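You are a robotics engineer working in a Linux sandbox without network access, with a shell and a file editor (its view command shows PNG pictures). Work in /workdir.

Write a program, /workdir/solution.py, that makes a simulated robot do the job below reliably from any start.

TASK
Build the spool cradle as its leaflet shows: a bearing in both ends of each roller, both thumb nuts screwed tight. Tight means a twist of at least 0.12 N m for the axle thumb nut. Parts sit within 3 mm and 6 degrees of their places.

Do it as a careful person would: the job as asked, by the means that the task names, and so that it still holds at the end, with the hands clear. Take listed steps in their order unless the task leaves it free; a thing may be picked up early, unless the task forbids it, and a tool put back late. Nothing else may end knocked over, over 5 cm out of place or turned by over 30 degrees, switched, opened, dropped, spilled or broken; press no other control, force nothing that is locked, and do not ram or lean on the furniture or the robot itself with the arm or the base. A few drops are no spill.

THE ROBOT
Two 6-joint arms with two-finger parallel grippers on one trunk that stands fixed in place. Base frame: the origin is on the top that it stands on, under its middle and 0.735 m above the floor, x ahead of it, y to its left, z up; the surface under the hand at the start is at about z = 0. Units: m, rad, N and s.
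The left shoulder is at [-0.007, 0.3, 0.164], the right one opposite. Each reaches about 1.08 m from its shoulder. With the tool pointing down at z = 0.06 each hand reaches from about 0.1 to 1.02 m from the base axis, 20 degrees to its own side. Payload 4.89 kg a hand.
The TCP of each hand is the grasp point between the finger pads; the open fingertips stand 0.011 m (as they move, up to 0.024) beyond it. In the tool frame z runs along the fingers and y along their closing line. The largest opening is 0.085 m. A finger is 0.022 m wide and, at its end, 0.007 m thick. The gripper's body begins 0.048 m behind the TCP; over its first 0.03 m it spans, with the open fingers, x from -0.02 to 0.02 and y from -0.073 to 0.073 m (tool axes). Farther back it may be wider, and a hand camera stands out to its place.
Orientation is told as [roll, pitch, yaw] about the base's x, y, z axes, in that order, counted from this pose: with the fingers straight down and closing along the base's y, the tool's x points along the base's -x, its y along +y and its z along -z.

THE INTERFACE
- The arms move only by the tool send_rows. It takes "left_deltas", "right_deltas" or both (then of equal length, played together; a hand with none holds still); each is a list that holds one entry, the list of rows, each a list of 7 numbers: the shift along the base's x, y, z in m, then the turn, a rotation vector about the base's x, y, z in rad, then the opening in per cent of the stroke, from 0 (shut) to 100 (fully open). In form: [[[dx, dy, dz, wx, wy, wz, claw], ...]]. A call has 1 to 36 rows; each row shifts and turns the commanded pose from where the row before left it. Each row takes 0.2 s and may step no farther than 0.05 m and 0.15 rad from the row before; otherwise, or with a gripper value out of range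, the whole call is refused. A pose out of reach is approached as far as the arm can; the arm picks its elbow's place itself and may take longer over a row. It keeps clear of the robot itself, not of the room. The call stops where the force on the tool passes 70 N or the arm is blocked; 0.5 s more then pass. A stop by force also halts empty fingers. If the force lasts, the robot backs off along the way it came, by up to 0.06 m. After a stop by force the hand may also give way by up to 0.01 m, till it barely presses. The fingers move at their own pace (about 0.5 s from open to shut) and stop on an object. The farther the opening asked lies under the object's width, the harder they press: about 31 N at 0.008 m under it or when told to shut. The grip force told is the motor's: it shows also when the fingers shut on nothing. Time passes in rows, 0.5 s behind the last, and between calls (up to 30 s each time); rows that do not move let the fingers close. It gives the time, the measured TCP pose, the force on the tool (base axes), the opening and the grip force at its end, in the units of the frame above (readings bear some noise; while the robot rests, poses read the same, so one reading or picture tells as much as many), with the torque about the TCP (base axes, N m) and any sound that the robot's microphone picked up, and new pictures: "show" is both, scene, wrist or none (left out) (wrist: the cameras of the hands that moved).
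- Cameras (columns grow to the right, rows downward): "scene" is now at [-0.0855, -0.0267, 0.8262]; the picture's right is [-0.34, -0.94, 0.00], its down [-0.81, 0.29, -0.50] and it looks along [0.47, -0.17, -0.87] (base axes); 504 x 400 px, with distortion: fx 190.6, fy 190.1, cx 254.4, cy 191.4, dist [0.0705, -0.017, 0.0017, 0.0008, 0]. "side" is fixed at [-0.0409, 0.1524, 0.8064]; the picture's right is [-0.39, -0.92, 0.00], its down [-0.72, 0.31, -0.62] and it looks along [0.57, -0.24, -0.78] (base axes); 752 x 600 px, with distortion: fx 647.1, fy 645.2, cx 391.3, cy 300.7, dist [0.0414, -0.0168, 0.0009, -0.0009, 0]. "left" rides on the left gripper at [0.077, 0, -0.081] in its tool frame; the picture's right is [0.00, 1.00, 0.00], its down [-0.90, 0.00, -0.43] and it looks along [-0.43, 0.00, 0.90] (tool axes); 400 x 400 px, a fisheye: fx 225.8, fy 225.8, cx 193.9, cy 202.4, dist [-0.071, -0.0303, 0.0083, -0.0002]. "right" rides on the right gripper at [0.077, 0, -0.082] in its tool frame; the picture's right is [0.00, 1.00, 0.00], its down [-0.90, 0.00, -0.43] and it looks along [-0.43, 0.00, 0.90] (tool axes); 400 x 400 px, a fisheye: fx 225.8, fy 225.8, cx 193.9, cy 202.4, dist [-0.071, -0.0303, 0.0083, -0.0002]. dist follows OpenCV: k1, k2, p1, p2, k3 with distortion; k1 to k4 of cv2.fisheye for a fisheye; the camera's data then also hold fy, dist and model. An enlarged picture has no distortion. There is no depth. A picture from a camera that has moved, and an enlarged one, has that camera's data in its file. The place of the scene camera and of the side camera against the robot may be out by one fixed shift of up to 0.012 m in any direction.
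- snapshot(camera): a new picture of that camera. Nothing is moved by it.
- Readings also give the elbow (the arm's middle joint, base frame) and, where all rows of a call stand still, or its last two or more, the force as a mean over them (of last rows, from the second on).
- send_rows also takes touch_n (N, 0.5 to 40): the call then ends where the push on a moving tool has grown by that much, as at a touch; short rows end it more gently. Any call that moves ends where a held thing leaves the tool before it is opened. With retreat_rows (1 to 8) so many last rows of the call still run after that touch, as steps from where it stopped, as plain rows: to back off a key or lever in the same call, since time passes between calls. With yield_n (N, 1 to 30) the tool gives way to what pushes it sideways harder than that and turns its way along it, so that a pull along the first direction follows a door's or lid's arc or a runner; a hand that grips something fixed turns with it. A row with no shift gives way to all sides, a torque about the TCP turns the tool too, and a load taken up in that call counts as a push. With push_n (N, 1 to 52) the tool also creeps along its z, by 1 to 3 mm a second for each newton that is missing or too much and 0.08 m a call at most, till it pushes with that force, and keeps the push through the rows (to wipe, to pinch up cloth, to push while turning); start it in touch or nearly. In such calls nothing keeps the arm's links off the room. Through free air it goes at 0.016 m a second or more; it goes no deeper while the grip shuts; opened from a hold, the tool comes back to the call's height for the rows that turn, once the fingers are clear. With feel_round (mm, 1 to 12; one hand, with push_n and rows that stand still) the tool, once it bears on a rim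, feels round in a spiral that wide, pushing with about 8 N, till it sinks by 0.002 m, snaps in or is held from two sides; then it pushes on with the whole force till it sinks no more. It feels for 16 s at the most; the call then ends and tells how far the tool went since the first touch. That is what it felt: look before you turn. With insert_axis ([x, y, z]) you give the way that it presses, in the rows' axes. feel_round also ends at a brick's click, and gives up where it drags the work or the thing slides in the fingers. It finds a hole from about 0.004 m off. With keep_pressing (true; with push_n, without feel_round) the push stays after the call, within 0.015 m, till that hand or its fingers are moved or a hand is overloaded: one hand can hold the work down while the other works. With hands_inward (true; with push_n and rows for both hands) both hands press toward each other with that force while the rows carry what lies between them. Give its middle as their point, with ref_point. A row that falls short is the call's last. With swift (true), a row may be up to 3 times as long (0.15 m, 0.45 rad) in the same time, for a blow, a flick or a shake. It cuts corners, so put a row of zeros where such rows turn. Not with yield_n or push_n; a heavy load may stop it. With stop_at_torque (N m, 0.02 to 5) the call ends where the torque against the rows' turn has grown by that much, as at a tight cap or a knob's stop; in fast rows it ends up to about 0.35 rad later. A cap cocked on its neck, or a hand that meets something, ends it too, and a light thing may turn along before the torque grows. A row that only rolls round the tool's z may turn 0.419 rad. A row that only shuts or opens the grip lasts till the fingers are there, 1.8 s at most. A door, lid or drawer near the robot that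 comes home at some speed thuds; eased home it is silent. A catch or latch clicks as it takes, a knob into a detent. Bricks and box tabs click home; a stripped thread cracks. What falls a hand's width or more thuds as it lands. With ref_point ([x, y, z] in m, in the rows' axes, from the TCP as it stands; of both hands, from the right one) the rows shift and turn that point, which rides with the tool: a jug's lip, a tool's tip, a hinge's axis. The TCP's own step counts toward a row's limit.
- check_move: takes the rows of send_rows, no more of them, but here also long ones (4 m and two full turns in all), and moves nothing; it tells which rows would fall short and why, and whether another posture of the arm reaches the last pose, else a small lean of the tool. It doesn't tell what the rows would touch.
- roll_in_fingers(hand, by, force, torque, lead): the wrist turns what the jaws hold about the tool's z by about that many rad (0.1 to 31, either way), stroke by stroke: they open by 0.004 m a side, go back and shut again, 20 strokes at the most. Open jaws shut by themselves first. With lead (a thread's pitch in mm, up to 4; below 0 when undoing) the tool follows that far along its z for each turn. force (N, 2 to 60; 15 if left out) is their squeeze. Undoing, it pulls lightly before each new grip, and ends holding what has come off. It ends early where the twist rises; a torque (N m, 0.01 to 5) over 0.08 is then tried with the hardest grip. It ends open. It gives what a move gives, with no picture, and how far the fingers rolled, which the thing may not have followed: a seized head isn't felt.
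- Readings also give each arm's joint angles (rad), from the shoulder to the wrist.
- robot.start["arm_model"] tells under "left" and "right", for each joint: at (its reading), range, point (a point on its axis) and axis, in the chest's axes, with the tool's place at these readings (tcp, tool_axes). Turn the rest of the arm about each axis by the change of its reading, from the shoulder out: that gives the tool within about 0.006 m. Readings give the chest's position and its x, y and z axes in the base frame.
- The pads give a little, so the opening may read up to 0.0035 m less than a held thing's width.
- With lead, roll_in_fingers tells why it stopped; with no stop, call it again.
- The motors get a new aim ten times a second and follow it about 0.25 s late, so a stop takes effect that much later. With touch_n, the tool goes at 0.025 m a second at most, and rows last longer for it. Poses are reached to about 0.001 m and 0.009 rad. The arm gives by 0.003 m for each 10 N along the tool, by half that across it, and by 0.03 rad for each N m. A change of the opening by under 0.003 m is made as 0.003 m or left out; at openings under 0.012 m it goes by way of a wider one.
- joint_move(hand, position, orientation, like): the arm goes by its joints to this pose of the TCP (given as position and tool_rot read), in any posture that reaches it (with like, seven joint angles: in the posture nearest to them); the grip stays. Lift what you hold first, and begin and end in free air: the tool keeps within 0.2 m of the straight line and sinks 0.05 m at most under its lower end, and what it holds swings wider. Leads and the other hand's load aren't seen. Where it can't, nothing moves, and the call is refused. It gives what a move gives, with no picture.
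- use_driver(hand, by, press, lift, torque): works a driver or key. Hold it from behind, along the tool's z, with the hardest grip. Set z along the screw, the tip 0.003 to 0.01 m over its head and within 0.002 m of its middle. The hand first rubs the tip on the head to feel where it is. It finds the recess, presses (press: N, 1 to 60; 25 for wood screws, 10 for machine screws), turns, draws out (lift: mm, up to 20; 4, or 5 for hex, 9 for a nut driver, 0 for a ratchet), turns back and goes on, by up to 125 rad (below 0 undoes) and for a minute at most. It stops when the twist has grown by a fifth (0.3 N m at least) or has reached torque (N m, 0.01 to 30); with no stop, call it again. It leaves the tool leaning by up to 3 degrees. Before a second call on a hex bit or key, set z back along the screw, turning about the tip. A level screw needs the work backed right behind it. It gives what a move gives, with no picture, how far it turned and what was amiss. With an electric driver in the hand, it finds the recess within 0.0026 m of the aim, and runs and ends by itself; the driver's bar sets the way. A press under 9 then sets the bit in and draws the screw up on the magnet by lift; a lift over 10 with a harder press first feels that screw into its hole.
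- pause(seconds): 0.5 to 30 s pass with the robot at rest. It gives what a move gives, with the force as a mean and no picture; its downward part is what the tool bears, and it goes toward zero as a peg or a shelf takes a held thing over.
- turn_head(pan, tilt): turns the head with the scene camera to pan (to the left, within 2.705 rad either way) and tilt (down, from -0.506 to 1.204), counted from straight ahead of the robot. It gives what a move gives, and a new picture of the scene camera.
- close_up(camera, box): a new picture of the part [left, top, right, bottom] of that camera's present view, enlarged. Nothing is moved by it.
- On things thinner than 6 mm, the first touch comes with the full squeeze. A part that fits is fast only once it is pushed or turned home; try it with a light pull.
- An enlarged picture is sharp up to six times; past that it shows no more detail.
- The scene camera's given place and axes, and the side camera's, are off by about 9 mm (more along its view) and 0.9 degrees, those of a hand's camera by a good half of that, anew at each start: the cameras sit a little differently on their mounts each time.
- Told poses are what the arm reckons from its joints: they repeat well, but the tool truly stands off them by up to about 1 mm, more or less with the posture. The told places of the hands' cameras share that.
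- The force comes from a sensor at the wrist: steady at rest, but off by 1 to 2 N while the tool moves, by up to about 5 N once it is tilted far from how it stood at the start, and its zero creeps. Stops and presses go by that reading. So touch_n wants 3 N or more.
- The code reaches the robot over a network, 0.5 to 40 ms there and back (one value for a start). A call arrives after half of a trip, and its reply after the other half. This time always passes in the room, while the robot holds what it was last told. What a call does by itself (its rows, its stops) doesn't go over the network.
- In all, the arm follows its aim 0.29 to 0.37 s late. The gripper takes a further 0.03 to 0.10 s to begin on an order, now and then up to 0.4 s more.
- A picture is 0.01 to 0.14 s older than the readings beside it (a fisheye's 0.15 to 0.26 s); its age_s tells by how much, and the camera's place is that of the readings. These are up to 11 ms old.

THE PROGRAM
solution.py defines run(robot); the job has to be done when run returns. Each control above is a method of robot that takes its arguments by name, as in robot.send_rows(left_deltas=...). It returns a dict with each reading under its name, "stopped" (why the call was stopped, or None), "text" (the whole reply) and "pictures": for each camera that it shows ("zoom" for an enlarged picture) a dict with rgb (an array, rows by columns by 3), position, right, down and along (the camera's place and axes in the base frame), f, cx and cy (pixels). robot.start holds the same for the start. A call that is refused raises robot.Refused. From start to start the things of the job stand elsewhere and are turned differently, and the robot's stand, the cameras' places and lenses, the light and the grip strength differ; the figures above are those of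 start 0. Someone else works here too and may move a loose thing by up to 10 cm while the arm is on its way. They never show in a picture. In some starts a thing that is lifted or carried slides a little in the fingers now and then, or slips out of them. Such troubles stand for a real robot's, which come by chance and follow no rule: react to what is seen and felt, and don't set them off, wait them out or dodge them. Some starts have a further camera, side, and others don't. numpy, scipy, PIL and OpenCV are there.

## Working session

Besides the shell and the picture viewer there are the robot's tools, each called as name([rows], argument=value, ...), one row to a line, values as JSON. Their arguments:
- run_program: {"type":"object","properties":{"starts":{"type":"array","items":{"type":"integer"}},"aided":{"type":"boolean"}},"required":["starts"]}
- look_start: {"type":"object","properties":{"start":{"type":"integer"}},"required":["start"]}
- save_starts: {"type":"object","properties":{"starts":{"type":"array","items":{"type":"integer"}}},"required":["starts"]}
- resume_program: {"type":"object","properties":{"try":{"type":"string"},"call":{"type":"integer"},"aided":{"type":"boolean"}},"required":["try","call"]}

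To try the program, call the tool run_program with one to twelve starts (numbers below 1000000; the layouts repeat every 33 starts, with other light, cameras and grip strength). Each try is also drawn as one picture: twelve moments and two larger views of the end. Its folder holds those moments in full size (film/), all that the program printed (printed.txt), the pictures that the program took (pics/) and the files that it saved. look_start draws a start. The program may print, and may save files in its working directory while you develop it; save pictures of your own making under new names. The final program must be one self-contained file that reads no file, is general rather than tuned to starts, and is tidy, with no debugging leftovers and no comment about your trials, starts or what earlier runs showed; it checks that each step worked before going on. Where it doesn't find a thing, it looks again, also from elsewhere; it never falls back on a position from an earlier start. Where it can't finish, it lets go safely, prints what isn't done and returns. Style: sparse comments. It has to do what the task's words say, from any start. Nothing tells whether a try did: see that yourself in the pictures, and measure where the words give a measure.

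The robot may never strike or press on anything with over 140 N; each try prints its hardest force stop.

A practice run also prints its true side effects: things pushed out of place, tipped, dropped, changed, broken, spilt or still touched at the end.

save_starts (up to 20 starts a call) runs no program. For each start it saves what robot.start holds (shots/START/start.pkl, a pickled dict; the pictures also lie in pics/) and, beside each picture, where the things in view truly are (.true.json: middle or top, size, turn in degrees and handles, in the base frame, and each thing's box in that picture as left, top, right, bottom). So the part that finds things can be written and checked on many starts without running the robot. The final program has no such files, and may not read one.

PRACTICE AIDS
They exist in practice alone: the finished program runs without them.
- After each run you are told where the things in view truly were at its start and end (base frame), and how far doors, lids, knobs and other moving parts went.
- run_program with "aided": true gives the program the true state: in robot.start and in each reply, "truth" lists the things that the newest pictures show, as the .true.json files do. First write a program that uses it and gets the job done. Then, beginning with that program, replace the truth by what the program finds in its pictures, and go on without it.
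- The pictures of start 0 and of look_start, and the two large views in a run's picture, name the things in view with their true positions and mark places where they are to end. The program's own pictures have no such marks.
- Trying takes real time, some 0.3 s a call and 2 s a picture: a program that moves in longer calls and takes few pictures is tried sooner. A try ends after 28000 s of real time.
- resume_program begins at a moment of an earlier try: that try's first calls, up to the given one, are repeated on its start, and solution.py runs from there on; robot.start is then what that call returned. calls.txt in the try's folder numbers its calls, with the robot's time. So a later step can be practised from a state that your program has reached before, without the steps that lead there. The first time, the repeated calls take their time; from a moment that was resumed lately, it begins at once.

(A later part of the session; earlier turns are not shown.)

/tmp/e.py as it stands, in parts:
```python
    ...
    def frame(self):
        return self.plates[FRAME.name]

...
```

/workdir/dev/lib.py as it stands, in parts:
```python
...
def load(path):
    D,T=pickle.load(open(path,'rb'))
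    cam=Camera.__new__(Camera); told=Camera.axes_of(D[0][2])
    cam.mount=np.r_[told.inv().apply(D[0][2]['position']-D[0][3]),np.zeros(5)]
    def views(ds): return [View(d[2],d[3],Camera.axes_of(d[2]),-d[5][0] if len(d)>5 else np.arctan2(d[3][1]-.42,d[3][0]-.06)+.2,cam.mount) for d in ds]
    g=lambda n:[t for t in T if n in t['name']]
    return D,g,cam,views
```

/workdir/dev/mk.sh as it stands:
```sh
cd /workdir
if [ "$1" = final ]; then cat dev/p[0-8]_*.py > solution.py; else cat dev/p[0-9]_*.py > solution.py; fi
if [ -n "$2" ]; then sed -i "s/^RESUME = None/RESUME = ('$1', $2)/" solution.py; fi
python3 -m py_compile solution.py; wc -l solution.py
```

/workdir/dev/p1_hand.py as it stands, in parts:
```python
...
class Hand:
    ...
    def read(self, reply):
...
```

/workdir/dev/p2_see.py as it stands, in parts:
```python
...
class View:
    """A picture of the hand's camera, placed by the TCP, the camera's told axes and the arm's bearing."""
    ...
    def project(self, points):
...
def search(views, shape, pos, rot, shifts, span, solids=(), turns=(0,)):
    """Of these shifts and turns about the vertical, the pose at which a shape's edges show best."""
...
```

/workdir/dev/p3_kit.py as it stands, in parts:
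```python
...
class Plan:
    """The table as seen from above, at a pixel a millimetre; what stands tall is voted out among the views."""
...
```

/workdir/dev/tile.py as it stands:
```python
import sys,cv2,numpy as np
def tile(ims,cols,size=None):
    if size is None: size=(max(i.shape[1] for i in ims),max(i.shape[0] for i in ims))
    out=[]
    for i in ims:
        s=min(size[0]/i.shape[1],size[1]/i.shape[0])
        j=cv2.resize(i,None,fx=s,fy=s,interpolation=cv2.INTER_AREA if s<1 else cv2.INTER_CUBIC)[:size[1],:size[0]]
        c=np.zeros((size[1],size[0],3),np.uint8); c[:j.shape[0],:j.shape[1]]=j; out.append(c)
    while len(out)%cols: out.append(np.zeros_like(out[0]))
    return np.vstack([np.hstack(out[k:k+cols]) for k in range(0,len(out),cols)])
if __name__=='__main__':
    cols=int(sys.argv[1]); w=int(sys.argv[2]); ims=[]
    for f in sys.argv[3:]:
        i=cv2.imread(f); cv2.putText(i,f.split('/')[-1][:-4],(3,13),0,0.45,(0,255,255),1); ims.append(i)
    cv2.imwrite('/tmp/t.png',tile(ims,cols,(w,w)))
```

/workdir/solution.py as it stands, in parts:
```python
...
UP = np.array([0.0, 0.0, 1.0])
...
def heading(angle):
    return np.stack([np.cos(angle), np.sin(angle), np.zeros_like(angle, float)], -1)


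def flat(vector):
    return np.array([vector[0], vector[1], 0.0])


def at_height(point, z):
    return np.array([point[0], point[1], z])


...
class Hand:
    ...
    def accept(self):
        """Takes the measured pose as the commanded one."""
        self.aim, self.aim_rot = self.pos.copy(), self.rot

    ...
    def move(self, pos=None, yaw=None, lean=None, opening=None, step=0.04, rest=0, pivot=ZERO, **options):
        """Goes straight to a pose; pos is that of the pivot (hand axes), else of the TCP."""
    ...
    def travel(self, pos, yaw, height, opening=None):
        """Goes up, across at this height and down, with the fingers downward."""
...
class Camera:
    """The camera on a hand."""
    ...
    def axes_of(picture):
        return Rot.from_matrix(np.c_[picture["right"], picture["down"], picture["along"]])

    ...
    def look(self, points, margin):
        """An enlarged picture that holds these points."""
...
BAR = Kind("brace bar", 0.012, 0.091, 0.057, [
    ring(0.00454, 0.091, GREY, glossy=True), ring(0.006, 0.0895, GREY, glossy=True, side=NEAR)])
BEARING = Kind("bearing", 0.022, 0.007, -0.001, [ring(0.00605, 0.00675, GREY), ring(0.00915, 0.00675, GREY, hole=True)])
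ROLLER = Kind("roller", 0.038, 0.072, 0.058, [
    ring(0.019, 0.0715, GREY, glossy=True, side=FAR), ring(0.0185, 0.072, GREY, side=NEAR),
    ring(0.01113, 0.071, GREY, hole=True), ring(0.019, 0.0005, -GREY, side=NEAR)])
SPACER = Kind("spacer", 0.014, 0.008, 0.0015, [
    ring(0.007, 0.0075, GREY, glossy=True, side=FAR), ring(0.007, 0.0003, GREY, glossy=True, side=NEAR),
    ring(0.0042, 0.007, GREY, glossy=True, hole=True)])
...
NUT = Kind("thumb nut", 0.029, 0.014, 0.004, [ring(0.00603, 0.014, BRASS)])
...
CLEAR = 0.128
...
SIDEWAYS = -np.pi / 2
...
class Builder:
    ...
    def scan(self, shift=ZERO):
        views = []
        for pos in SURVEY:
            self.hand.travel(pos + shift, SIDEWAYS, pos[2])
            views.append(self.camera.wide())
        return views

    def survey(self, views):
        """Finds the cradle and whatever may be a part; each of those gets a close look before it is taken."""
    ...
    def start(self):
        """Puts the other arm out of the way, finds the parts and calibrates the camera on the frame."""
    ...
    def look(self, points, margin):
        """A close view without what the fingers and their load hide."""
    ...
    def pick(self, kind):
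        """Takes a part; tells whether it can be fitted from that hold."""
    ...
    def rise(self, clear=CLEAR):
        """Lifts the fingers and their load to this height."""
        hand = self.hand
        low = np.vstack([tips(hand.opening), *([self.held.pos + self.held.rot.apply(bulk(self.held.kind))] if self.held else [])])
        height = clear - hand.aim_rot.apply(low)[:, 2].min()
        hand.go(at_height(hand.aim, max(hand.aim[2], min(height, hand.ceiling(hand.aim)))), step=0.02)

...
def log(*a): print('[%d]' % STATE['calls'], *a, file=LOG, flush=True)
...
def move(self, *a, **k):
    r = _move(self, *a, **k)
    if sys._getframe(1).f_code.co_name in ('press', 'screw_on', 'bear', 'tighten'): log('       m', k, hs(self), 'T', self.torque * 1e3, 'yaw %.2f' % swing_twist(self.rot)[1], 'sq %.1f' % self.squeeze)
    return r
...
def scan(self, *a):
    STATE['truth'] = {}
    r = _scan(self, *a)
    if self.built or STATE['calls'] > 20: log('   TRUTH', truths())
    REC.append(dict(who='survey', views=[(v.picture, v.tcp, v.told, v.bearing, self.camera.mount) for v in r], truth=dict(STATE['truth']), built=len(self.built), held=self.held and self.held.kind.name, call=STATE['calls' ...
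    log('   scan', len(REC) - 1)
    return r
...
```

```bash
cd /workdir && for d in runs/031_start*; do echo -n "$(basename $d): "; grep "   see_held" $d/log.txt | python3 -c "
import sys,re
nom={'bearing':-22.7,'roller':-80.3,'spacer':-25.2,'cheek':-20.5,'thumb nut':-27.3}
for l in sys.stdin:
    m=re.search(r'\((\D+?) \[(.*?)\] lean\[(.*?)\]',l); k=m[1]; p=[float(x) for x in m[2].split()]; le=float(m[3].split()[1])
    print('%s(%.0f,%.0f%s)'%(k[:2],p[0],p[2]-nom[k],',%.0f°'%le if le else ''),end=' ')
print()"; done; sed -n '/^\[15[0-9]\]/,/^\[167\]/p' runs/031_start1/log.txt | grep -v roomiest | cut -c1-220 | tail -12; cat dev/lib.py | head -50
```

```text
031_start1: be(-0,-0) be(-0,0,-2°) ro(-0,0) ro(-0,0) ro(-0,8) be(0,0,-1°) be(0,0) sp(-0,-0) sp(-0,-0) ch(-0,-0) th(-0,-0,-1°) th(0,-0) 
031_start33: be(0,0) be(0,-1) ro(0,-0) ro(-0,0) be(-0,-0) be(0,1) sp(-0,-0) sp(0,0) ch(0,-0) th(-0,0) th(0,0) 
031_start36: 
031_start37: be(0,0) be(0,-0) ro(1,-1) ro(0,-1) be(0,-0) be(1,-0) sp(-0,0) sp(-0,0) ch(0,-1) th(-0,-0) th(-1,0) 
031_start38: be(0,-0) be(-0,-0) ro(-1,-0) ro(0,-0) be(0,0) be(-1,-0) sp(-0,-0) sp(0,0) ch(1,-1) th(0,0) th(0,0) 
031_start39: be(0,-0) be(0,-0) ro(-0,0) ro(0,-0) be(0,0) be(0,-0) sp(0,-0) sp(0,0) ch(0,-0) th(0,0,-1°) th(0,1) 
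031_start40: be(0,1) be(0,1) ro(0,0) ro(-0,0) be(-0,0) be(0,-1) sp(-0,0) sp(-0,0) ch(-0,-1) th(-0,0) th(-0,-0) 
031_start41: be(0,-0,-1°) be(0,-0) ro(0,-0) ro(0,0) be(0,-0) be(1,-0) sp(-0,0) sp(-0,0) ch(0,-0) th(0,1,-2°) th(0,0,-2°) 
031_start42: be(-0,0) be(-0,0) ro(0,-0) ro(1,-0) be(-0,0) be(-0,0) sp(-0,-1) sp(-0,1) ch(0,-1) th(0,1) th(1,-0,-1°) 
031_start43: be(0,0) be(-0,0) ro(0,-0) ro(-0,1) be(0,0) be(0,0) sp(0,1) sp(0,-1) ch(-0,-0) th(-0,-1) th(0,-0) 
031_start44: be(0,-0) be(-0,0) ro(0,0) 
[466]      @ send_rows {'stop_at_torque': 0.08} ['stopped in row 27 (left hand): the torque grew by the amount asked; the commanded pose is now the measured one'] [0.4968, -0.1361, 0.1279] [-0.9, -0.6, 1.1] [0.1, -0.14, 
[466]        m {'yaw': np.float64(-2.667992071139273), 'stop_at_torque': 0.08} pos [ 496.8 -136.1  127.9] aim [ 496.8 -136.1  127.9] F [-0.9 -0.6  1.1] open 28.9 stopped in row T [ 100. -140.  -80.] yaw -1.22 sq 34.0
[467]        m {'step': 0.004, 'rest': 2} pos [ 496.8 -136.   127.6] aim [ 495.8 -134.8  117. ] F [-1.4 -0.8 22.2] open 28.9  T [ 90. -70.  40.] yaw -1.22 sq 33.9
[468]        m {'yaw': np.float64(-1.2740070000309165), 'rest': 2} pos [ 497.  -136.1  127.6] aim [ 495.8 -134.8  117. ] F [-1.8 -0.3 22.5] open 28.9  T [  40. -100.  180.] yaw -1.26 sq 33.7
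[469]        m {'yaw': np.float64(-1.3240070000309165), 'rest': 2} pos [ 497.  -136.1  127.5] aim [ 495.8 -134.8  117. ] F [-1.4 -0.6 22.7] open 28.9  T [ 80.  20. 210.] yaw -1.31 sq 33.2
[470]        m {'yaw': np.float64(-1.374007000030917), 'rest': 2} pos [ 497.2 -136.2  127.5] aim [ 495.8 -134.8  117. ] F [-1.  -0.7 20.6] open 28.9  T [ 20. -60. 200.] yaw -1.36 sq 33.5
[471]        m {'yaw': np.float64(-1.4240070000309168), 'rest': 2} pos [ 497.3 -136.2  127.4] aim [ 495.8 -134.8  117. ] F [-1.2 -0.8 20.8] open 28.9  T [ 50. -70. 220.] yaw -1.41 sq 33.4
[472]        m {'yaw': np.float64(-1.4740070000309173), 'rest': 2} pos [ 497.  -135.9  127.3] aim [ 495.8 -134.8  117. ] F [-1.5 -1.5 21. ] open 28.9  T [ 140. -100.  290.] yaw -1.46 sq 34.3
[472]    tighten 0.0013 0.1005 -> 0.2354 
[474]        m {'opening': 0.041, 'rest': 2} pos [ 495.8 -134.8  127.7] aim [ 495.8 -134.8  127.6] F [-0.1 -1.2  0.5] open 40.8  T [160. -20.  10.] yaw -1.47 sq 0.0
[477]    lower 0.1100 4 [  0.    0.  -23.7] -> 0.1146 pos [ 495.9 -134.6  138.3] aim [ 495.8 -134.8  138.3] F [-0.6 -0.8  2. ] open 15.6 stopped in row
[481] END frame[ 460 -161   55]/0 bearing[ 497 -136   80]/1 bearing[ 437 -200   80]/0 bearing[ 497 -136   15]/0 bearing[ 437 -200   15]/0 roller[ 437 -200   47]/0 spacer[ 497 -136   87]/1 bar[ 459 -140   54]/0 roller[ 49
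import pickle,sys,glob
for f in sorted(glob.glob('/workdir/dev/p[0-8]_*.py')): exec(compile(open(f).read(),f,'exec'))
from tile import tile
np.set_printoptions(precision=2, suppress=True, linewidth=170)
def overlay(view,shape,pos,rot,solids=(),im=None,col=(0,255,255)):
    if im is None: im=np.clip(view.rgb[...,::-1],0,255).astype('u1').copy()
    for e in shape:
        s=view.shown(e,pos,rot,solids)
        for u in view.project(pos+rot.apply(e.points))[s]: cv2.circle(im,tuple((u*16).astype(int).tolist()),10,col,-1,cv2.LINE_AA,4)
    return im
class Fake: pass
def load(path):
    D,T=pickle.load(open(path,'rb'))
    cam=Camera.__new__(Camera); told=Camera.axes_of(D[0][2])
    cam.mount=np.r_[told.inv().apply(D[0][2]['position']-D[0][3]),np.zeros(5)]
    def views(ds): return [View(d[2],d[3],Camera.axes_of(d[2]),-d[5][0] if len(d)>5 else np.arctan2(d[3][1]-.42,d[3][0]-.06)+.2,cam.mount) for d in ds]
    g=lambda n:[t for t in T if n in t['name']]
    return D,g,cam,views
```

```bash
cd /workdir && grep "^\[1[56][0-9]\]" runs/031_start1/log.txt | grep -v roomiest | cut -c1-200 | tail -12; grep "^\[18[0-9]\]" runs/031_start1/log.txt | grep -v "roomiest\|fit_frame\|TRUTH\|survey" | cut -c1-200 | head -12; echo; grep "^\[2[34][0-9]\]\|^\[25[0-9]\]" runs/031_start33/log.txt | grep -v "roomiest\|fit" | cut -c1-400 | head -12; cat dev/ov.py
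```

```text
[158]    settle [311.3 -27.9  58. ] -> None pos [311.3 -27.7  79.8] aim [311.3 -27.9  80.3] F [-0.3 -0.8  0.6] open 49.7 
[162]      fit 35 fit_frame moved [ 0.2 -0.4  0. ] [ 0.  0. -0.] support 1.00 
[162]      fit 36 fit_frame moved [-0. -0.  0.] [0.  0.  0.1] support 0.79 
[162]      fit 37 fit_frame moved [0. 0. 0.] [ 0.   0.  -0.1] support 1.00 
[162]    see_frame -0.1645 0.2079 -> None (frame [ 457.8 -161.7    0. ] lean[-0. -0.] yaw-135.6)
[164]      fit 38 see_held moved [ 0.1 -0.1 -0.1] [-0.  -0.1 -0. ] support 0.76 ('hand [ -0.1  -0.1 -79.8] z 127.8', [([0.497, -0.138, 0.164], 0)])
[164]      fit 39 see_held moved [ 0.2 -0.2 -0.5] [-0.1  0.3 -0. ] support 0.83 ('hand [  0.1  -0.3 -80.3] z 127.3', [([0.497, -0.138, 0.164], 0)])
[164]    see_held -> None (roller [ -0.2  -0.  -79.8] lean[0. 0.] yaw89.2) open 36.8
[165]    settle [ 496.2 -138.   115. ] -0.1645 [-0. -0. -0.] [ -0.2  -0.  -79.8] -> None pos [ 495.9 -138.5  194.8] aim [ 496.3 -138.1  194.8] F [-0.4 -0.2 -0.1] open 36.8 
[166]    lower 0.0070 8 [ -0.2  -0.  -79.8] -> 0.0067 pos [ 496.2 -138.4   86.5] aim [ 496.3 -138.1   86.8] F [-0.3 -0.1  0.6] open 36.4 
[166] !! the roller did not go into its place pos [ 496.2 -138.4   86.5] aim [ 496.3 -138.1   86.8] F [-0.3 -0.1  0.6] open 36.4 
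[166] >> recover 1
[180]    scan 40
[180] >> mount roller [-44.  10.  11.]
[182]    see_frame -0.1656 0.2078 -> None (frame [ 458.2 -161.4    0. ] lean[-0. -0.] yaw-135.7)
[184]      fit 44 see_held moved [ 0.5 -0.1  1.9] [-0.1 -0.4  0. ] support 0.82 ('hand [  0.4  -0.1 -72.2] z 135.7', [([0.498, -0.137, 0.172], 0)])
[184]      fit 45 see_held moved [ 0.1  0.  -0.3] [ 0.   0.2 -0. ] support 0.82 ('hand [  0.5  -0.  -72.4] z 135.5', [([0.498, -0.137, 0.172], 0)])
[184]    see_held -> None (roller [ -0.2  -0.  -72.2] lean[0. 0.] yaw89.2) open 36.4
[185]    settle [ 496.6 -137.8  115. ] -0.1656 [-0. -0. -0.] [ -0.2  -0.  -72.2] -> None pos [ 496.8 -137.3  187. ] aim [ 496.8 -137.8  187.2] F [-1.  -0.2  0.1] open 36.4 
[186]    lower 0.0070 8 [ -0.2  -0.  -72.2] -> 0.0113 pos [ 497.2 -137.6   83.5] aim [ 496.8 -137.8   83.5] F [-0.4 -0.2  1.9] open 36.4 stopped in row
[189] >> mount bearing [44. 10. 76.]

[230]        m {'step': 0.004, 'rest': 2, 'pivot': array([ 0.,  0., -0.]), 'touch_n': 22.9} pos [ 372.8 -223.7  107.3] aim [ 371.8 -222.1   87.8] F [-3.9  5.9 38.9] open 13.2  T [220. 200. -50.] yaw -1.43 sq 1.2
[231]    press [ 371.7 -222.1   83. ] [  0.    0.  -23.7] -> 0.0836 pos [ 372.  -221.9  108.6] aim [ 372.  -221.9  108.6] F [-0.3  0.2  0.1] open 12.3 
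[232] >> mount spacer [44. 10. 83.]
[236]    lower 0.0015 5 [  0.    0.  -23.7] -> 0.0018 pos [482.8 -79.   25.5] aim [482.7 -78.4  25.2] F [0. 0. 0.] open 26.3 
[238]    settle [483.1 -78.4   1.5] -> None pos [482.8 -79.   25.5] aim [483.1 -78.4  25.2] F [ 0.1  0.  -0.3] open 26.3 
[241]      @ send_rows {} ['heard: thud', 'stopped in row 4 (left hand): the held thing left the tool; the commanded pose is now the measured one'] [0.3848, -0.164, 0.1541] [-0.1, 0.5, -0.7] [-0.07, 0.01, -0.01] 0.0011
[241] !! the hand did not get through (stopped in row 4 (left hand): the held thing left the tool; the commanded pose is now the measured one) pos [ 384.8 -164.   154.1] aim [ 384.8 -164.   154.1] F [-0.1  0.5 -0.7] open 1.1 stopped in row
[241] >> recover 1
[255]    TRUTH frame[ 334 -200   55]/0 bearing[ 373 -224   80]/0 bearing[ 289 -196   80]/0 bearing[ 372 -223   15]/0 bearing[ 289 -196   15]/0 roller[ 372 -224   47]/0 spacer[ 430 -128    4]/0 bar[ 353 -191   54]/0 roller[ 289 -196   47]/0 spacer[ 187 -104    4]/0 bar[ 324 -181   54]/0 cheek[339  22   4]/0 nut[517  23   7]/0 nut[ 255 -280    7]/0 leaflet[ 546 -414  133]/0 rack[648 -73  11]/0
[255]    scan 56
[255]    survey [6] -> [6] (frame [ 332. -196.    0.] lean[-0. -0.] yaw162.0)(rack [644. -72.   0.] lean[0. 0.] yaw168.0)thumb nut[516.  25.] thumb nut[ 254. -281.] spacer[ 429. -127.] spacer[ 187. -104.] bearing[ 183. -400.] bearing[ 178. -383.] cheek[338.  22.]
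[255] >> mount spacer [44. 10. 83.]
# python3 dev/ov.py RUN idx... : overlays of recorded fits
import os; sys_=__import__('sys'); sys_.path.insert(0,'/workdir/dev')
from lib import *
def rec(run): return pickle.load(open(f'/workdir/runs/{run}/rec.pkl','rb'))
def view_of(r):
    v=View(*r['view'])
    if 'free' in r: v.free=np.unpackbits(r['free'])[:v.free.size].reshape(v.free.shape)
    return v
def shape_of(r): return [Edge(*e[:4],{0:ALL,0.4:NEAR,-0.35:FAR,-0.001:BEYOND}.get(e[4],e[4])) for e in r['shape']]
def draw(r):
    v=view_of(r); im=overlay(v,shape_of(r),r['after'][0],r['after'][1],r['solids'])
    return im
if __name__=='__main__':
    R=rec(sys.argv[1]); size=int(sys.argv[2]); ims=[]
    for i in sys.argv[3:]:
        raw=i.endswith('r'); r=R[int(i.rstrip('r'))]
        im=r['view'][0]['rgb'][...,::-1].copy() if raw else draw(r)
        cv2.putText(im,i+' '+r['who'],(3,18),0,.7,(0,255,255),2); ims.append(im)
    cv2.imwrite('/tmp/t.png',tile(ims,min(len(ims),1600//size),(size,size)))
```

```bash
cd /workdir/dev && cat > pl.py <<'EOF'
import sys; exec(open('/workdir/dev/lib.py').read())
def surveys(run):
    R=pickle.load(open('/workdir/runs/%s/rec.pkl'%run,'rb'))
    mount=[r for r in R if 'view' in r][-1]['view'][4]
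    return [(r,[View(*v[:4],mount) for v in r['views']]) for r in R if r['who']=='survey']
if __name__=='__main__':
    ims=[]
    for a in sys.argv[1:]:
        run,i=a.split(':'); r,views=surveys(run)[int(i)]
        p=Plan(views); ims.append(np.clip(p.rgb[::-1,:,::-1]*110,0,255).astype('u1')[40:520,20:660])
    cv2.imwrite('/tmp/t.png',np.vstack([np.hstack(ims[i:i+2]) for i in range(0,len(ims),2)]))
EOF
python3 pl.py 031_start36:0 031_start36:-1 031_start44:0 031_start44:-1
```

```text
(no output)
```

View /tmp/t.png

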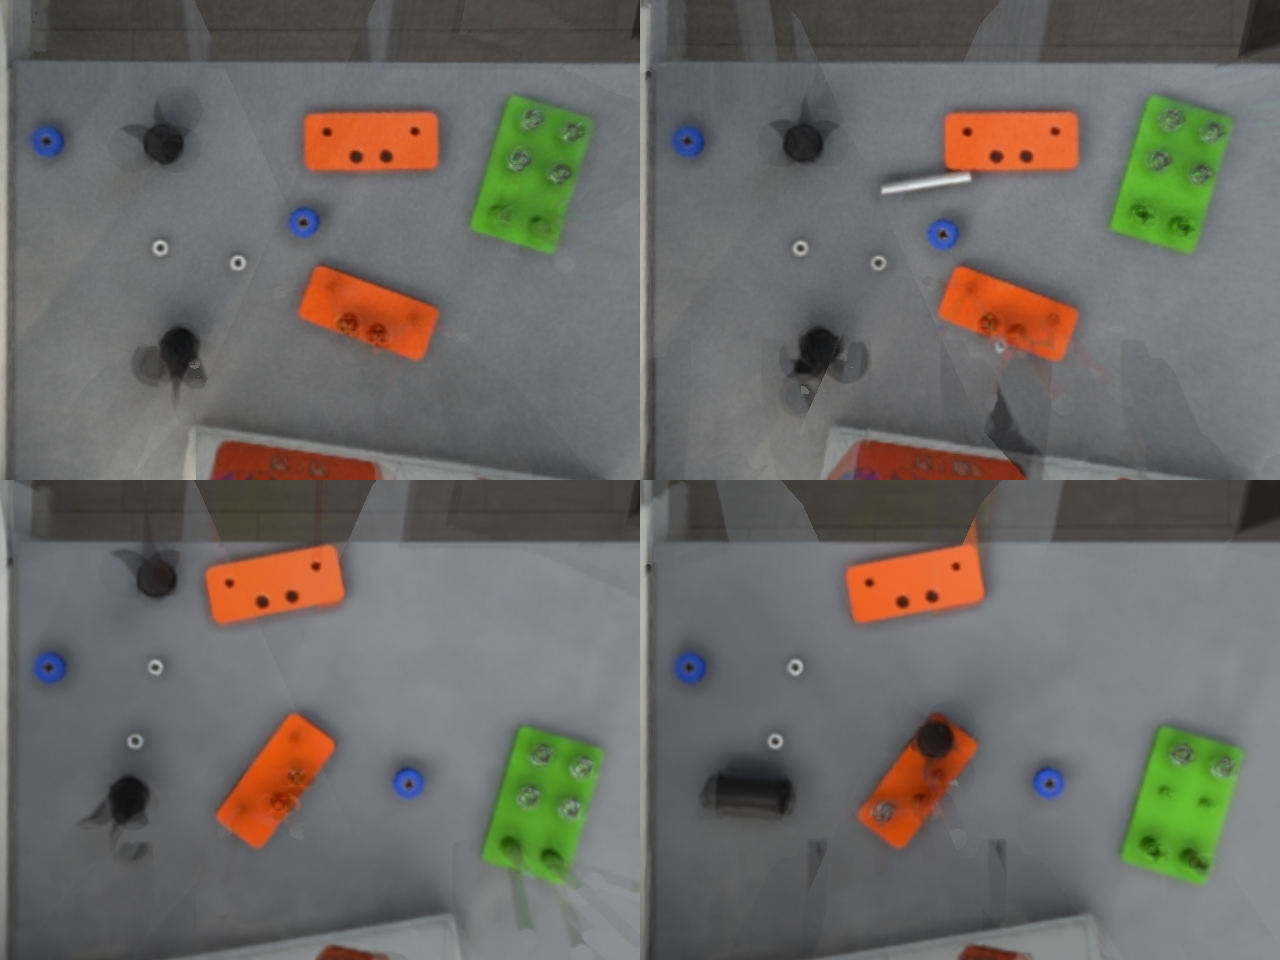

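```bash
cd /workdir/dev && cat > x1.py <<'EOF'


def build(self):
    self.start()
    rng = np.random.default_rng(int(self.frame.pos[0] * 1e4))
    h = self.hand
    for kind, where in [(BEARING, 0), (BEARING, 0), (BEARING, 0), (BEARING, 1), (BAR, 0), (BAR, 0), (SPACER, 1), (SPACER, 0), (NUT, 1), (NUT, 0), (ROLLER, 0), (ROLLER, 1)]:
        try:
            self.pick(kind)
            self.rise(0.09 if where == 0 else CLEAR)
            if where:
                h.travel(at_height(self.frame.pos + rng.uniform(-0.03, 0.03, 3), h.aim[2]), h.yaw, h.aim[2])
            h.move(h.aim + 0.03 * UP * (not where) + flat(rng.uniform(-0.012, 0.012, 3)), opening=kind.width + 0.006, step=0.012, rest=2)
            self.held = None
            self.rise()
        except Mishap:
            self.held = None; h.accept(); self.rise()
    self.survey(self.scan())
    for r in REC[-1:]: log([(t['name'].split()[-1], (np.array(t['centre']) * 1e3).astype(int).tolist(), t['tilt']) for t in r['truth'].values() if 0.1 < t['centre'][0] < 0.8])
Builder.build = build
EOF
sh mk.sh && cat x1.py >> ../solution.py
```

```text
1242 solution.py
```

run_program(starts=[66,69,73,75], aided=true)

```text
start 66: the program ran to its end; ended at 288 s after 172 calls; force stops 0; side effects: none; picture: runs/032_start66/film.png
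truly, at the start (base frame, m): cradle frame middle [0.33, -0.197, 0.055], turned 162.0 degrees; sealed roller bearing middle [0.678, -0.029, 0.015], turned 169.0 degrees; sealed roller bearing middle [0.637, -0.021, 0.015], turned 169.0 degrees; sealed roller bearing middle [0.67, -0.07, 0.015], turned 169.0 degrees; sealed roller bearing middle [0.629, -0.062, 0.015], turned 169.0 degrees; flanged roller middle [0.272, -0.082, 0.036], turned -114.0 degrees; axle spacer middle [0.483, -0.078, 0.004], turned 151.0 degrees; brace bar middle [0.659, -0.125, 0.051], turned 169.0 degrees; flanged roller middle [0.544, -0.19, 0.036], turned 123.0 degrees; axle spacer middle [0.187, -0.104, 0.004], turned 37.0 degrees; brace bar middle [0.618, -0.117, 0.051], turned 169.0 degrees; cradle cheek middle [0.339, 0.022, 0.004], turned -13.0 degrees; axle thumb nut middle [0.517, 0.023, 0.007], turned -107.0 degrees; axle thumb nut middle [0.255, -0.28, 0.007], turned 3.0 degrees; spool cradle leaflet middle [0.546, -0.414, 0.133], turned -170.0 degrees; bearing rack middle [0.648, -0.073, 0.011], turned 169.0 degrees
truly, at the end (base frame, m): 
Not fitted: brace bar, brace bar, bearing, bearing, roller, roller, bearing, bearing, spacer, spacer, cheek, thumb nut, thumb nut

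start 69: the program ran to its end; ended at 279 s after 174 calls; force stops 0; side effects: none; picture: runs/032_start69/film.png
truly, at the start (base frame, m): cradle frame middle [0.48, -0.164, 0.055], turned -20.0 degrees; sealed roller bearing middle [0.678, 0.017, 0.015], turned 164.0 degrees; sealed roller bearing middle [0.637, 0.029, 0.015], turned 164.0 degrees; sealed roller bearing middle [0.666, -0.023, 0.015], turned 164.0 degrees; sealed roller bearing middle [0.625, -0.012, 0.015], turned 164.0 degrees; flanged roller middle [0.274, 0.006, 0.036], turned 23.0 degrees; axle spacer middle [0.271, -0.099, 0.004], turned 144.0 degrees; brace bar middle [0.65, -0.077, 0.051], turned 164.0 degrees; flanged roller middle [0.291, -0.2, 0.036], turned -150.0 degrees; axle spacer middle [0.349, -0.114, 0.004], turned 60.0 degrees; brace bar middle [0.61, -0.065, 0.051], turned 164.0 degrees; cradle cheek middle [0.482, 0.008, 0.004], turned 1.0 degrees; axle thumb nut middle [0.415, -0.074, 0.007], turned 85.0 degrees; axle thumb nut middle [0.159, 0.006, 0.007], turned 30.0 degrees; spool cradle leaflet middle [0.498, -0.403, 0.133], turned 172.0 degrees; bearing rack middle [0.644, -0.024, 0.011], turned 164.0 degrees
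truly, at the end (base frame, m): cradle frame middle [0.48, -0.164, 0.055], turned -20.0 degrees; sealed roller bearing middle [0.5, -0.118, 0.004], turned -20.0 degrees; sealed roller bearing middle [0.637, 0.028, 0.015], turned 171.0 degrees; sealed roller bearing middle [0.666, -0.024, 0.015], turned 156.0 degrees; sealed roller bearing middle [0.625, -0.011, 0.015], turned 172.0 degrees; flanged roller middle [0.366, -0.27, 0.019], turned 82.0 degrees; axle spacer middle [0.578, -0.093, 0.006], turned 39.0 degrees; brace bar middle [0.65, -0.077, 0.051], turned -177.0 degrees; flanged roller middle [0.298, -0.233, 0.019], turned -170.0 degrees; axle spacer middle [0.35, -0.113, 0.004], turned 65.0 degrees; brace bar middle [0.609, -0.065, 0.051], turned 160.0 degrees; cradle cheek middle [0.482, 0.008, 0.004], turned 1.0 degrees; axle thumb nut middle [0.463, -0.173, 0.034], turned 91.0 degrees; axle thumb nut middle [0.163, 0.002, 0.007], turned 27.0 degrees; spool cradle leaflet middle [0.498, -0.403, 0.133], turned 172.0 degrees; bearing rack middle [0.644, -0.024, 0.011], turned 164.0 degrees
Not fitted: brace bar, brace bar, bearing, bearing, roller, roller, bearing, bearing, spacer, spacer, cheek, thumb nut, thumb nut

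start 73: the program ran to its end; ended at 289 s after 175 calls; force stops 0; side effects: none; picture: runs/032_start73/film.png
truly, at the start (base frame, m): cradle frame middle [0.421, -0.166, 0.055], turned 46.0 degrees; sealed roller bearing middle [0.655, 0.014, 0.015], turned -176.0 degrees; sealed roller bearing middle [0.613, 0.012, 0.015], turned -176.0 degrees; sealed roller bearing middle [0.658, -0.027, 0.015], turned -176.0 degrees; sealed roller bearing middle [0.616, -0.03, 0.015], turned -176.0 degrees; flanged roller middle [0.177, -0.176, 0.036], turned 151.0 degrees; axle spacer middle [0.274, -0.028, 0.004], turned -130.0 degrees; brace bar middle [0.662, -0.083, 0.051], turned -176.0 degrees; flanged roller middle [0.496, -0.054, 0.036], turned -115.0 degrees; axle spacer middle [0.341, 0.001, 0.004], turned 114.0 degrees; brace bar middle [0.62, -0.086, 0.051], turned -176.0 degrees; cradle cheek middle [0.504, 0.021, 0.004], turned -3.0 degrees; axle thumb nut middle [0.241, -0.164, 0.007], turned -163.0 degrees; axle thumb nut middle [0.345, -0.044, 0.007], turned -28.0 degrees; spool cradle leaflet middle [0.392, -0.406, 0.133], turned 163.0 degrees; bearing rack middle [0.637, -0.036, 0.011], turned -176.0 degrees
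truly, at the end (base frame, m): 
Not fitted: brace bar, brace bar, bearing, bearing, roller, roller, bearing, bearing, spacer, spacer, cheek, thumb nut, thumb nut

start 75: the program ran to its end; ended at 265 s after 164 calls; force stops 0; side effects: none; picture: runs/032_start75/film.png
truly, at the start (base frame, m): cradle frame middle [0.4, -0.108, 0.055], turned 1.0 degrees; sealed roller bearing middle [0.604, -0.02, 0.015], turned -159.0 degrees; sealed roller bearing middle [0.564, -0.035, 0.015], turned -159.0 degrees; sealed roller bearing middle [0.619, -0.059, 0.015], turned -159.0 degrees; sealed roller bearing middle [0.58, -0.074, 0.015], turned -159.0 degrees; flanged roller middle [0.316, -0.237, 0.036], turned 76.0 degrees; axle spacer middle [0.473, -0.031, 0.004], turned -78.0 degrees; brace bar middle [0.639, -0.111, 0.051], turned -159.0 degrees; flanged roller middle [0.188, -0.23, 0.036], turned -79.0 degrees; axle spacer middle [0.168, 0.04, 0.004], turned 3.0 degrees; brace bar middle [0.6, -0.126, 0.051], turned -159.0 degrees; cradle cheek middle [0.359, 0.004, 0.004], turned -178.0 degrees; axle thumb nut middle [0.492, -0.213, 0.007], turned 44.0 degrees; axle thumb nut middle [0.251, -0.066, 0.007], turned -126.0 degrees; spool cradle leaflet middle [0.501, -0.397, 0.133], turned 178.0 degrees; bearing rack middle [0.602, -0.073, 0.011], turned -159.0 degrees
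truly, at the end (base frame, m): cradle frame middle [0.4, -0.108, 0.055], turned 1.0 degrees; sealed roller bearing middle [0.461, -0.285, 0.004], turned 125.0 degrees; sealed roller bearing middle [0.564, -0.035, 0.015], turned -154.0 degrees; sealed roller bearing middle [0.619, -0.059, 0.015], turned -172.0 degrees; sealed roller bearing middle [0.58, -0.074, 0.015], turned -151.0 degrees; flanged roller middle [0.324, -0.245, 0.036], turned 88.0 degrees; axle spacer middle [0.473, -0.032, 0.004], turned -80.0 degrees; brace bar middle [0.639, -0.111, 0.051], turned -160.0 degrees; flanged roller middle [0.483, -0.128, 0.023], turned -100.0 degrees; axle spacer middle [0.368, -0.048, 0.004], turned 91.0 degrees; brace bar middle [0.6, -0.126, 0.051], turned 179.0 degrees; cradle cheek middle [0.359, 0.004, 0.004], turned -178.0 degrees; axle thumb nut middle [0.508, -0.217, 0.007], turned -95.0 degrees; axle thumb nut middle [0.418, -0.085, 0.015], turned -124.0 degrees; spool cradle leaflet middle [0.501, -0.397, 0.133], turned 178.0 degrees; bearing rack middle [0.602, -0.073, 0.011], turned -159.0 degrees
Not fitted: brace bar, brace bar, bearing, bearing, roller, roller, bearing, bearing, spacer, spacer, cheek, thumb nut, thumb nut
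```

```bash
cd /workdir/dev && python3 pl.py 032_start66:-1 032_start69:-1 032_start73:-1 032_start75:-1; for s in 66 69 73 75; do tail -2 ../runs/032_start$s/log.txt | head -1 | cut -c1-700; grep -c '!!' ../runs/032_start$s/log.txt; done
```

```text
[169] []
0
[171] [('frame', [480, -164, 55], 0), ('bearing', [500, -118, 4], 180), ('bearing', [637, 28, 15], 0), ('bearing', [666, -24, 15], 0), ('bearing', [625, -11, 15], 0), ('roller', [366, -270, 19], 90), ('spacer', [578, -93, 6], 90), ('bar', [650, -77, 51], 0), ('roller', [298, -233, 19], 90), ('spacer', [350, -113, 4], 0), ('bar', [609, -65, 51], 0), ('cheek', [482, 8, 4], 0), ('nut', [463, -173, 34], 24), ('nut', [163, 2, 7], 0), ('leaflet', [498, -403, 133], 0), ('rack', [644, -24, 11], 0)]
0
[172] []
0
[161] [('frame', [400, -108, 55], 0), ('bearing', [461, -285, 4], 0), ('bearing', [564, -35, 15], 0), ('bearing', [619, -59, 15], 0), ('bearing', [580, -74, 15], 0), ('roller', [324, -245, 36], 0), ('spacer', [473, -32, 4], 0), ('bar', [639, -111, 51], 0), ('roller', [483, -128, 23], 96), ('spacer', [368, -48, 4], 0), ('bar', [600, -126, 51], 0), ('cheek', [359, 4, 4], 0), ('nut', [508, -217, 7], 0), ('nut', [418, -85, 15], 0), ('rack', [602, -73, 11], 0), ('leaflet', [501, -397, 133], 0)]
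1
```

View /tmp/t.png

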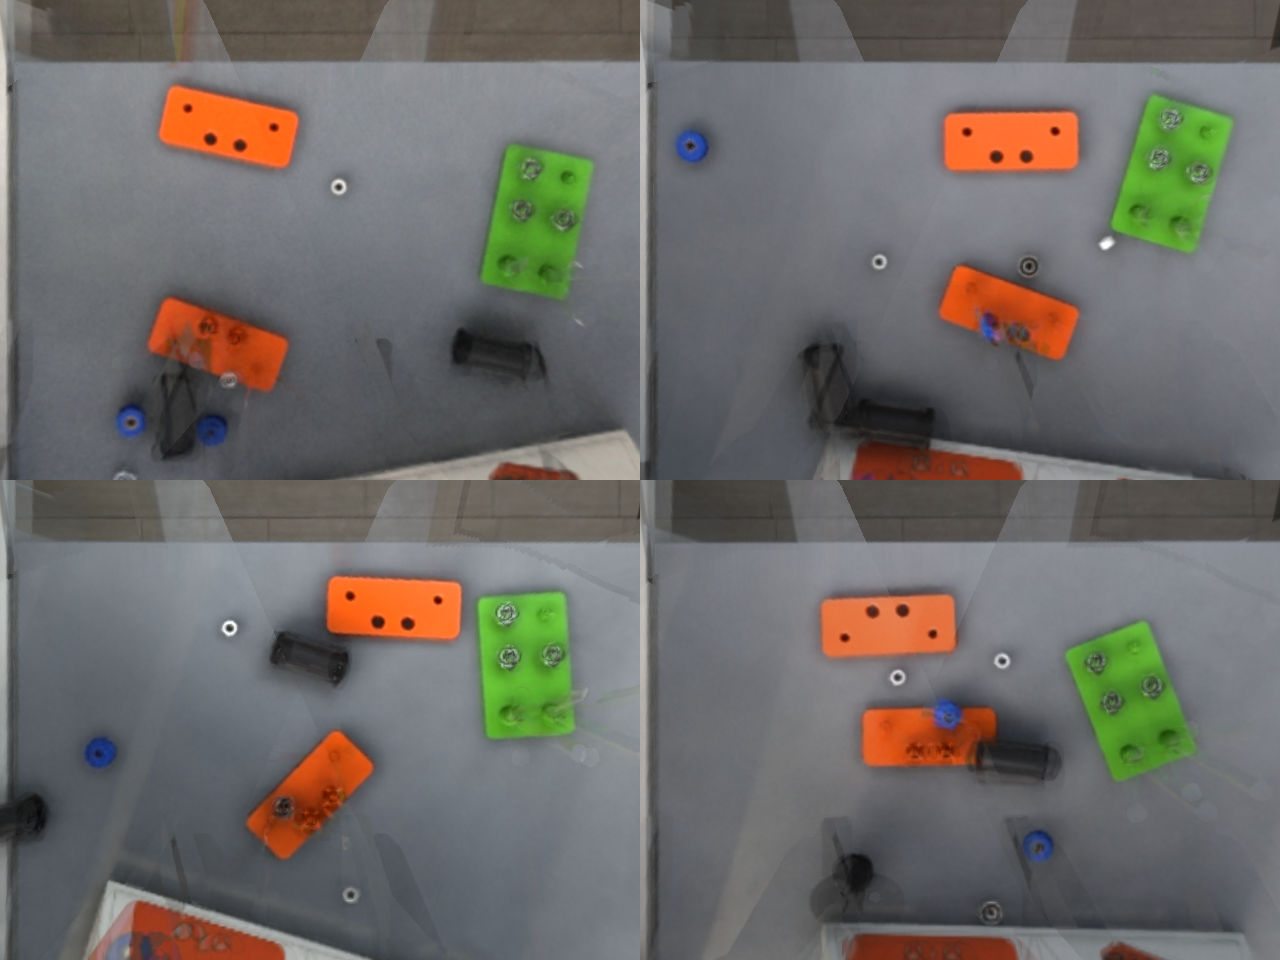

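```bash
cd /workdir/dev && cat > x2.py <<'EOF'


def build(self):
    h = self.hand
    R = pickle.load(open('/workdir/runs/%s/rec.pkl' % RUN, 'rb'))
    self.camera.lens = [r for r in R if r['who'] == 'survey'][0]['views'][0][0]
    self.camera.seat = Rot.from_euler('z', SIDEWAYS).inv() * Camera.axes_of(self.camera.lens)
    self.camera.mount = [r for r in R if 'view' in r][-1]['view'][4]
    self.survey(self.scan())
    for t in list(STATE['truth'].values()):
        c = np.array(t['centre'])
        if any(n in t['name'] for n in ('roller', 'spacer', 'bar', 'nut')) and 'rack' not in t['name'] and (c[0] < 0.59 or t['tilt'] > 5) and c[2] < 0.045 and c[1] > -0.3 and c[0] > 0.12:
            h.travel(at_height(c, 0.15) + 0.077 * heading(np.pi / 2), np.pi / 2, 0.15)
            v = self.look(c, max(t['size']) / 2 + 0.02)
            REC.append(dict(who='top', view=(v.picture, v.tcp, v.told, v.bearing, self.camera.mount), truth=t))
Builder.build = build
def cinit(self, hand): self.hand = hand
Camera.__init__ = cinit
EOF
sh mk.sh && cat x2.py >> ../solution.py && echo "RUN='032_start69'" >> ../solution.py; tail -2 ../runs/032_start69/calls.txt; tail -2 ../runs/031_start36/calls.txt
```

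```text
1242 solution.py
173 278.9 s send_rows
174 278.9 s snapshot
202 298.1 s send_rows
203 298.1 s snapshot
```

resume_program(try="032_start69", call=171, aided=true)

```text
start 69: the program ran to its end; ended at 312 s after 29 calls; force stops 0; side effects: none; picture: runs/033_start69/film.png
truly, at the start (base frame, m): cradle frame middle [0.48, -0.164, 0.055], turned -20.0 degrees; sealed roller bearing middle [0.678, 0.017, 0.015], turned 164.0 degrees; sealed roller bearing middle [0.637, 0.029, 0.015], turned 164.0 degrees; sealed roller bearing middle [0.666, -0.023, 0.015], turned 164.0 degrees; sealed roller bearing middle [0.625, -0.012, 0.015], turned 164.0 degrees; flanged roller middle [0.274, 0.006, 0.036], turned 23.0 degrees; axle spacer middle [0.271, -0.099, 0.004], turned 144.0 degrees; brace bar middle [0.65, -0.077, 0.051], turned 164.0 degrees; flanged roller middle [0.291, -0.2, 0.036], turned -150.0 degrees; axle spacer middle [0.349, -0.114, 0.004], turned 60.0 degrees; brace bar middle [0.61, -0.065, 0.051], turned 164.0 degrees; cradle cheek middle [0.482, 0.008, 0.004], turned 1.0 degrees; axle thumb nut middle [0.415, -0.074, 0.007], turned 85.0 degrees; axle thumb nut middle [0.159, 0.006, 0.007], turned 30.0 degrees; spool cradle leaflet middle [0.498, -0.403, 0.133], turned 172.0 degrees; bearing rack middle [0.644, -0.024, 0.011], turned 164.0 degrees
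truly, at the end (base frame, m): cradle frame middle [0.48, -0.164, 0.055], turned -20.0 degrees; sealed roller bearing middle [0.5, -0.118, 0.004], turned -20.0 degrees; sealed roller bearing middle [0.637, 0.028, 0.015], turned 171.0 degrees; sealed roller bearing middle [0.666, -0.024, 0.015], turned 156.0 degrees; sealed roller bearing middle [0.625, -0.011, 0.015], turned 172.0 degrees; flanged roller middle [0.366, -0.27, 0.019], turned 82.0 degrees; axle spacer middle [0.578, -0.093, 0.006], turned 39.0 degrees; brace bar middle [0.65, -0.077, 0.051], turned -177.0 degrees; flanged roller middle [0.298, -0.233, 0.019], turned -170.0 degrees; axle spacer middle [0.35, -0.113, 0.004], turned 65.0 degrees; brace bar middle [0.609, -0.065, 0.051], turned 160.0 degrees; cradle cheek middle [0.482, 0.008, 0.004], turned 1.0 degrees; axle thumb nut middle [0.463, -0.173, 0.034], turned 91.0 degrees; axle thumb nut middle [0.163, 0.002, 0.007], turned 27.0 degrees; green grease pot middle [0.055, 0.085, 0.03], turned 90.0 degrees; small alcohol bottle middle [0.05, 0.185, 0.045], turned 90.0 degrees
Not fitted: brace bar, brace bar, bearing, bearing, roller, roller, bearing, bearing, spacer, spacer, cheek, thumb nut, thumb nut
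```

```bash
cd /workdir && sed -i "s/^RUN=.*/RUN='031_start36'/" solution.py
```

```text
(no output)
```

resume_program(try="031_start36", call=101, aided=true)

```text
start 36: the program ran to its end; ended at 199 s after 30 calls; force stops 0; side effects: none; picture: runs/034_start36/film.png
truly, at the start (base frame, m): cradle frame middle [0.48, -0.164, 0.055], turned -20.0 degrees; sealed roller bearing middle [0.678, 0.017, 0.015], turned 164.0 degrees; sealed roller bearing middle [0.637, 0.029, 0.015], turned 164.0 degrees; sealed roller bearing middle [0.666, -0.023, 0.015], turned 164.0 degrees; sealed roller bearing middle [0.625, -0.012, 0.015], turned 164.0 degrees; flanged roller middle [0.274, 0.006, 0.036], turned 23.0 degrees; axle spacer middle [0.271, -0.099, 0.004], turned 144.0 degrees; brace bar middle [0.65, -0.077, 0.051], turned 164.0 degrees; flanged roller middle [0.291, -0.2, 0.036], turned -150.0 degrees; axle spacer middle [0.349, -0.114, 0.004], turned 60.0 degrees; brace bar middle [0.61, -0.065, 0.051], turned 164.0 degrees; cradle cheek middle [0.482, 0.008, 0.004], turned 1.0 degrees; axle thumb nut middle [0.415, -0.074, 0.007], turned 85.0 degrees; axle thumb nut middle [0.159, 0.006, 0.007], turned 30.0 degrees; spool cradle leaflet middle [0.498, -0.403, 0.133], turned 172.0 degrees; bearing rack middle [0.644, -0.024, 0.011], turned 164.0 degrees
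truly, at the end (base frame, m): cradle frame middle [0.48, -0.165, 0.055], turned -20.0 degrees; sealed roller bearing middle [0.678, 0.017, 0.015], turned 164.0 degrees; sealed roller bearing middle [0.637, 0.029, 0.015], turned 164.0 degrees; sealed roller bearing middle [0.666, -0.023, 0.015], turned 164.0 degrees; sealed roller bearing middle [0.625, -0.012, 0.015], turned 164.0 degrees; flanged roller middle [0.274, 0.006, 0.036], turned 23.0 degrees; axle spacer middle [0.271, -0.099, 0.004], turned 144.0 degrees; brace bar middle [0.489, -0.184, 0.054], turned 14.0 degrees; flanged roller middle [0.291, -0.2, 0.036], turned -150.0 degrees; axle spacer middle [0.349, -0.114, 0.004], turned 60.0 degrees; brace bar middle [0.396, -0.033, 0.006], turned -81.0 degrees; cradle cheek middle [0.482, 0.008, 0.004], turned 1.0 degrees; axle thumb nut middle [0.414, -0.085, 0.007], turned 84.0 degrees; axle thumb nut middle [0.159, 0.006, 0.007], turned 30.0 degrees; green grease pot middle [0.055, 0.085, 0.03], turned 90.0 degrees; small alcohol bottle middle [0.05, 0.185, 0.045], turned 90.0 degrees
Not fitted: brace bar, brace bar, bearing, bearing, roller, roller, bearing, bearing, spacer, spacer, cheek, thumb nut, thumb nut
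```

```bash
cd /workdir/dev && cat > t16.py <<'EOF'
exec(open('/workdir/dev/lib.py').read())
ims=[]
for run in ('033_start69','034_start36'):
    for r in pickle.load(open('/workdir/runs/%s/rec.pkl'%run,'rb')):
        if r['who']=='top' and (run[2]=='3' or 'bar' in r['truth']['name'] or 'roller' in r['truth']['name']):
            v=View(*r['view']); im=v.rgb[...,::-1].astype('u1').copy(); t=r['truth']
            cv2.circle(im,tuple(v.project(np.array(t['centre'])).astype(int).tolist()),3,(0,255,255),-1)
            cv2.putText(im,'%s %d'%(t['name'].split()[-1],t['tilt']),(3,28),0,1,(0,255,255),2); ims.append(im); print(t['name'],t['size'],t['centre'],t['tilt'],im.shape)
cv2.imwrite('/tmp/t.png',tile(ims,4,(330,330)))
EOF
python3 t16.py
```

```text
sealed roller bearing [0.022, 0.022, 0.007] [0.5, -0.118, 0.004] 180 (400, 400, 3)
flanged roller [0.038, 0.038, 0.072] [0.366, -0.27, 0.019] 90 (400, 400, 3)
axle spacer [0.014, 0.012, 0.008] [0.578, -0.093, 0.006] 90 (400, 400, 3)
flanged roller [0.038, 0.038, 0.072] [0.298, -0.233, 0.019] 90 (400, 400, 3)
axle spacer [0.014, 0.012, 0.008] [0.35, -0.113, 0.004] 0 (400, 400, 3)
axle thumb nut [0.029, 0.029, 0.014] [0.463, -0.173, 0.034] 24 (400, 400, 3)
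axle thumb nut [0.029, 0.029, 0.014] [0.163, 0.002, 0.007] 0 (400, 400, 3)
flanged roller [0.038, 0.038, 0.072] [0.274, 0.006, 0.036] 0 (400, 400, 3)
flanged roller [0.038, 0.038, 0.072] [0.291, -0.2, 0.036] 0 (400, 400, 3)
brace bar [0.012, 0.012, 0.091] [0.396, -0.033, 0.006] 90 (400, 400, 3)
```

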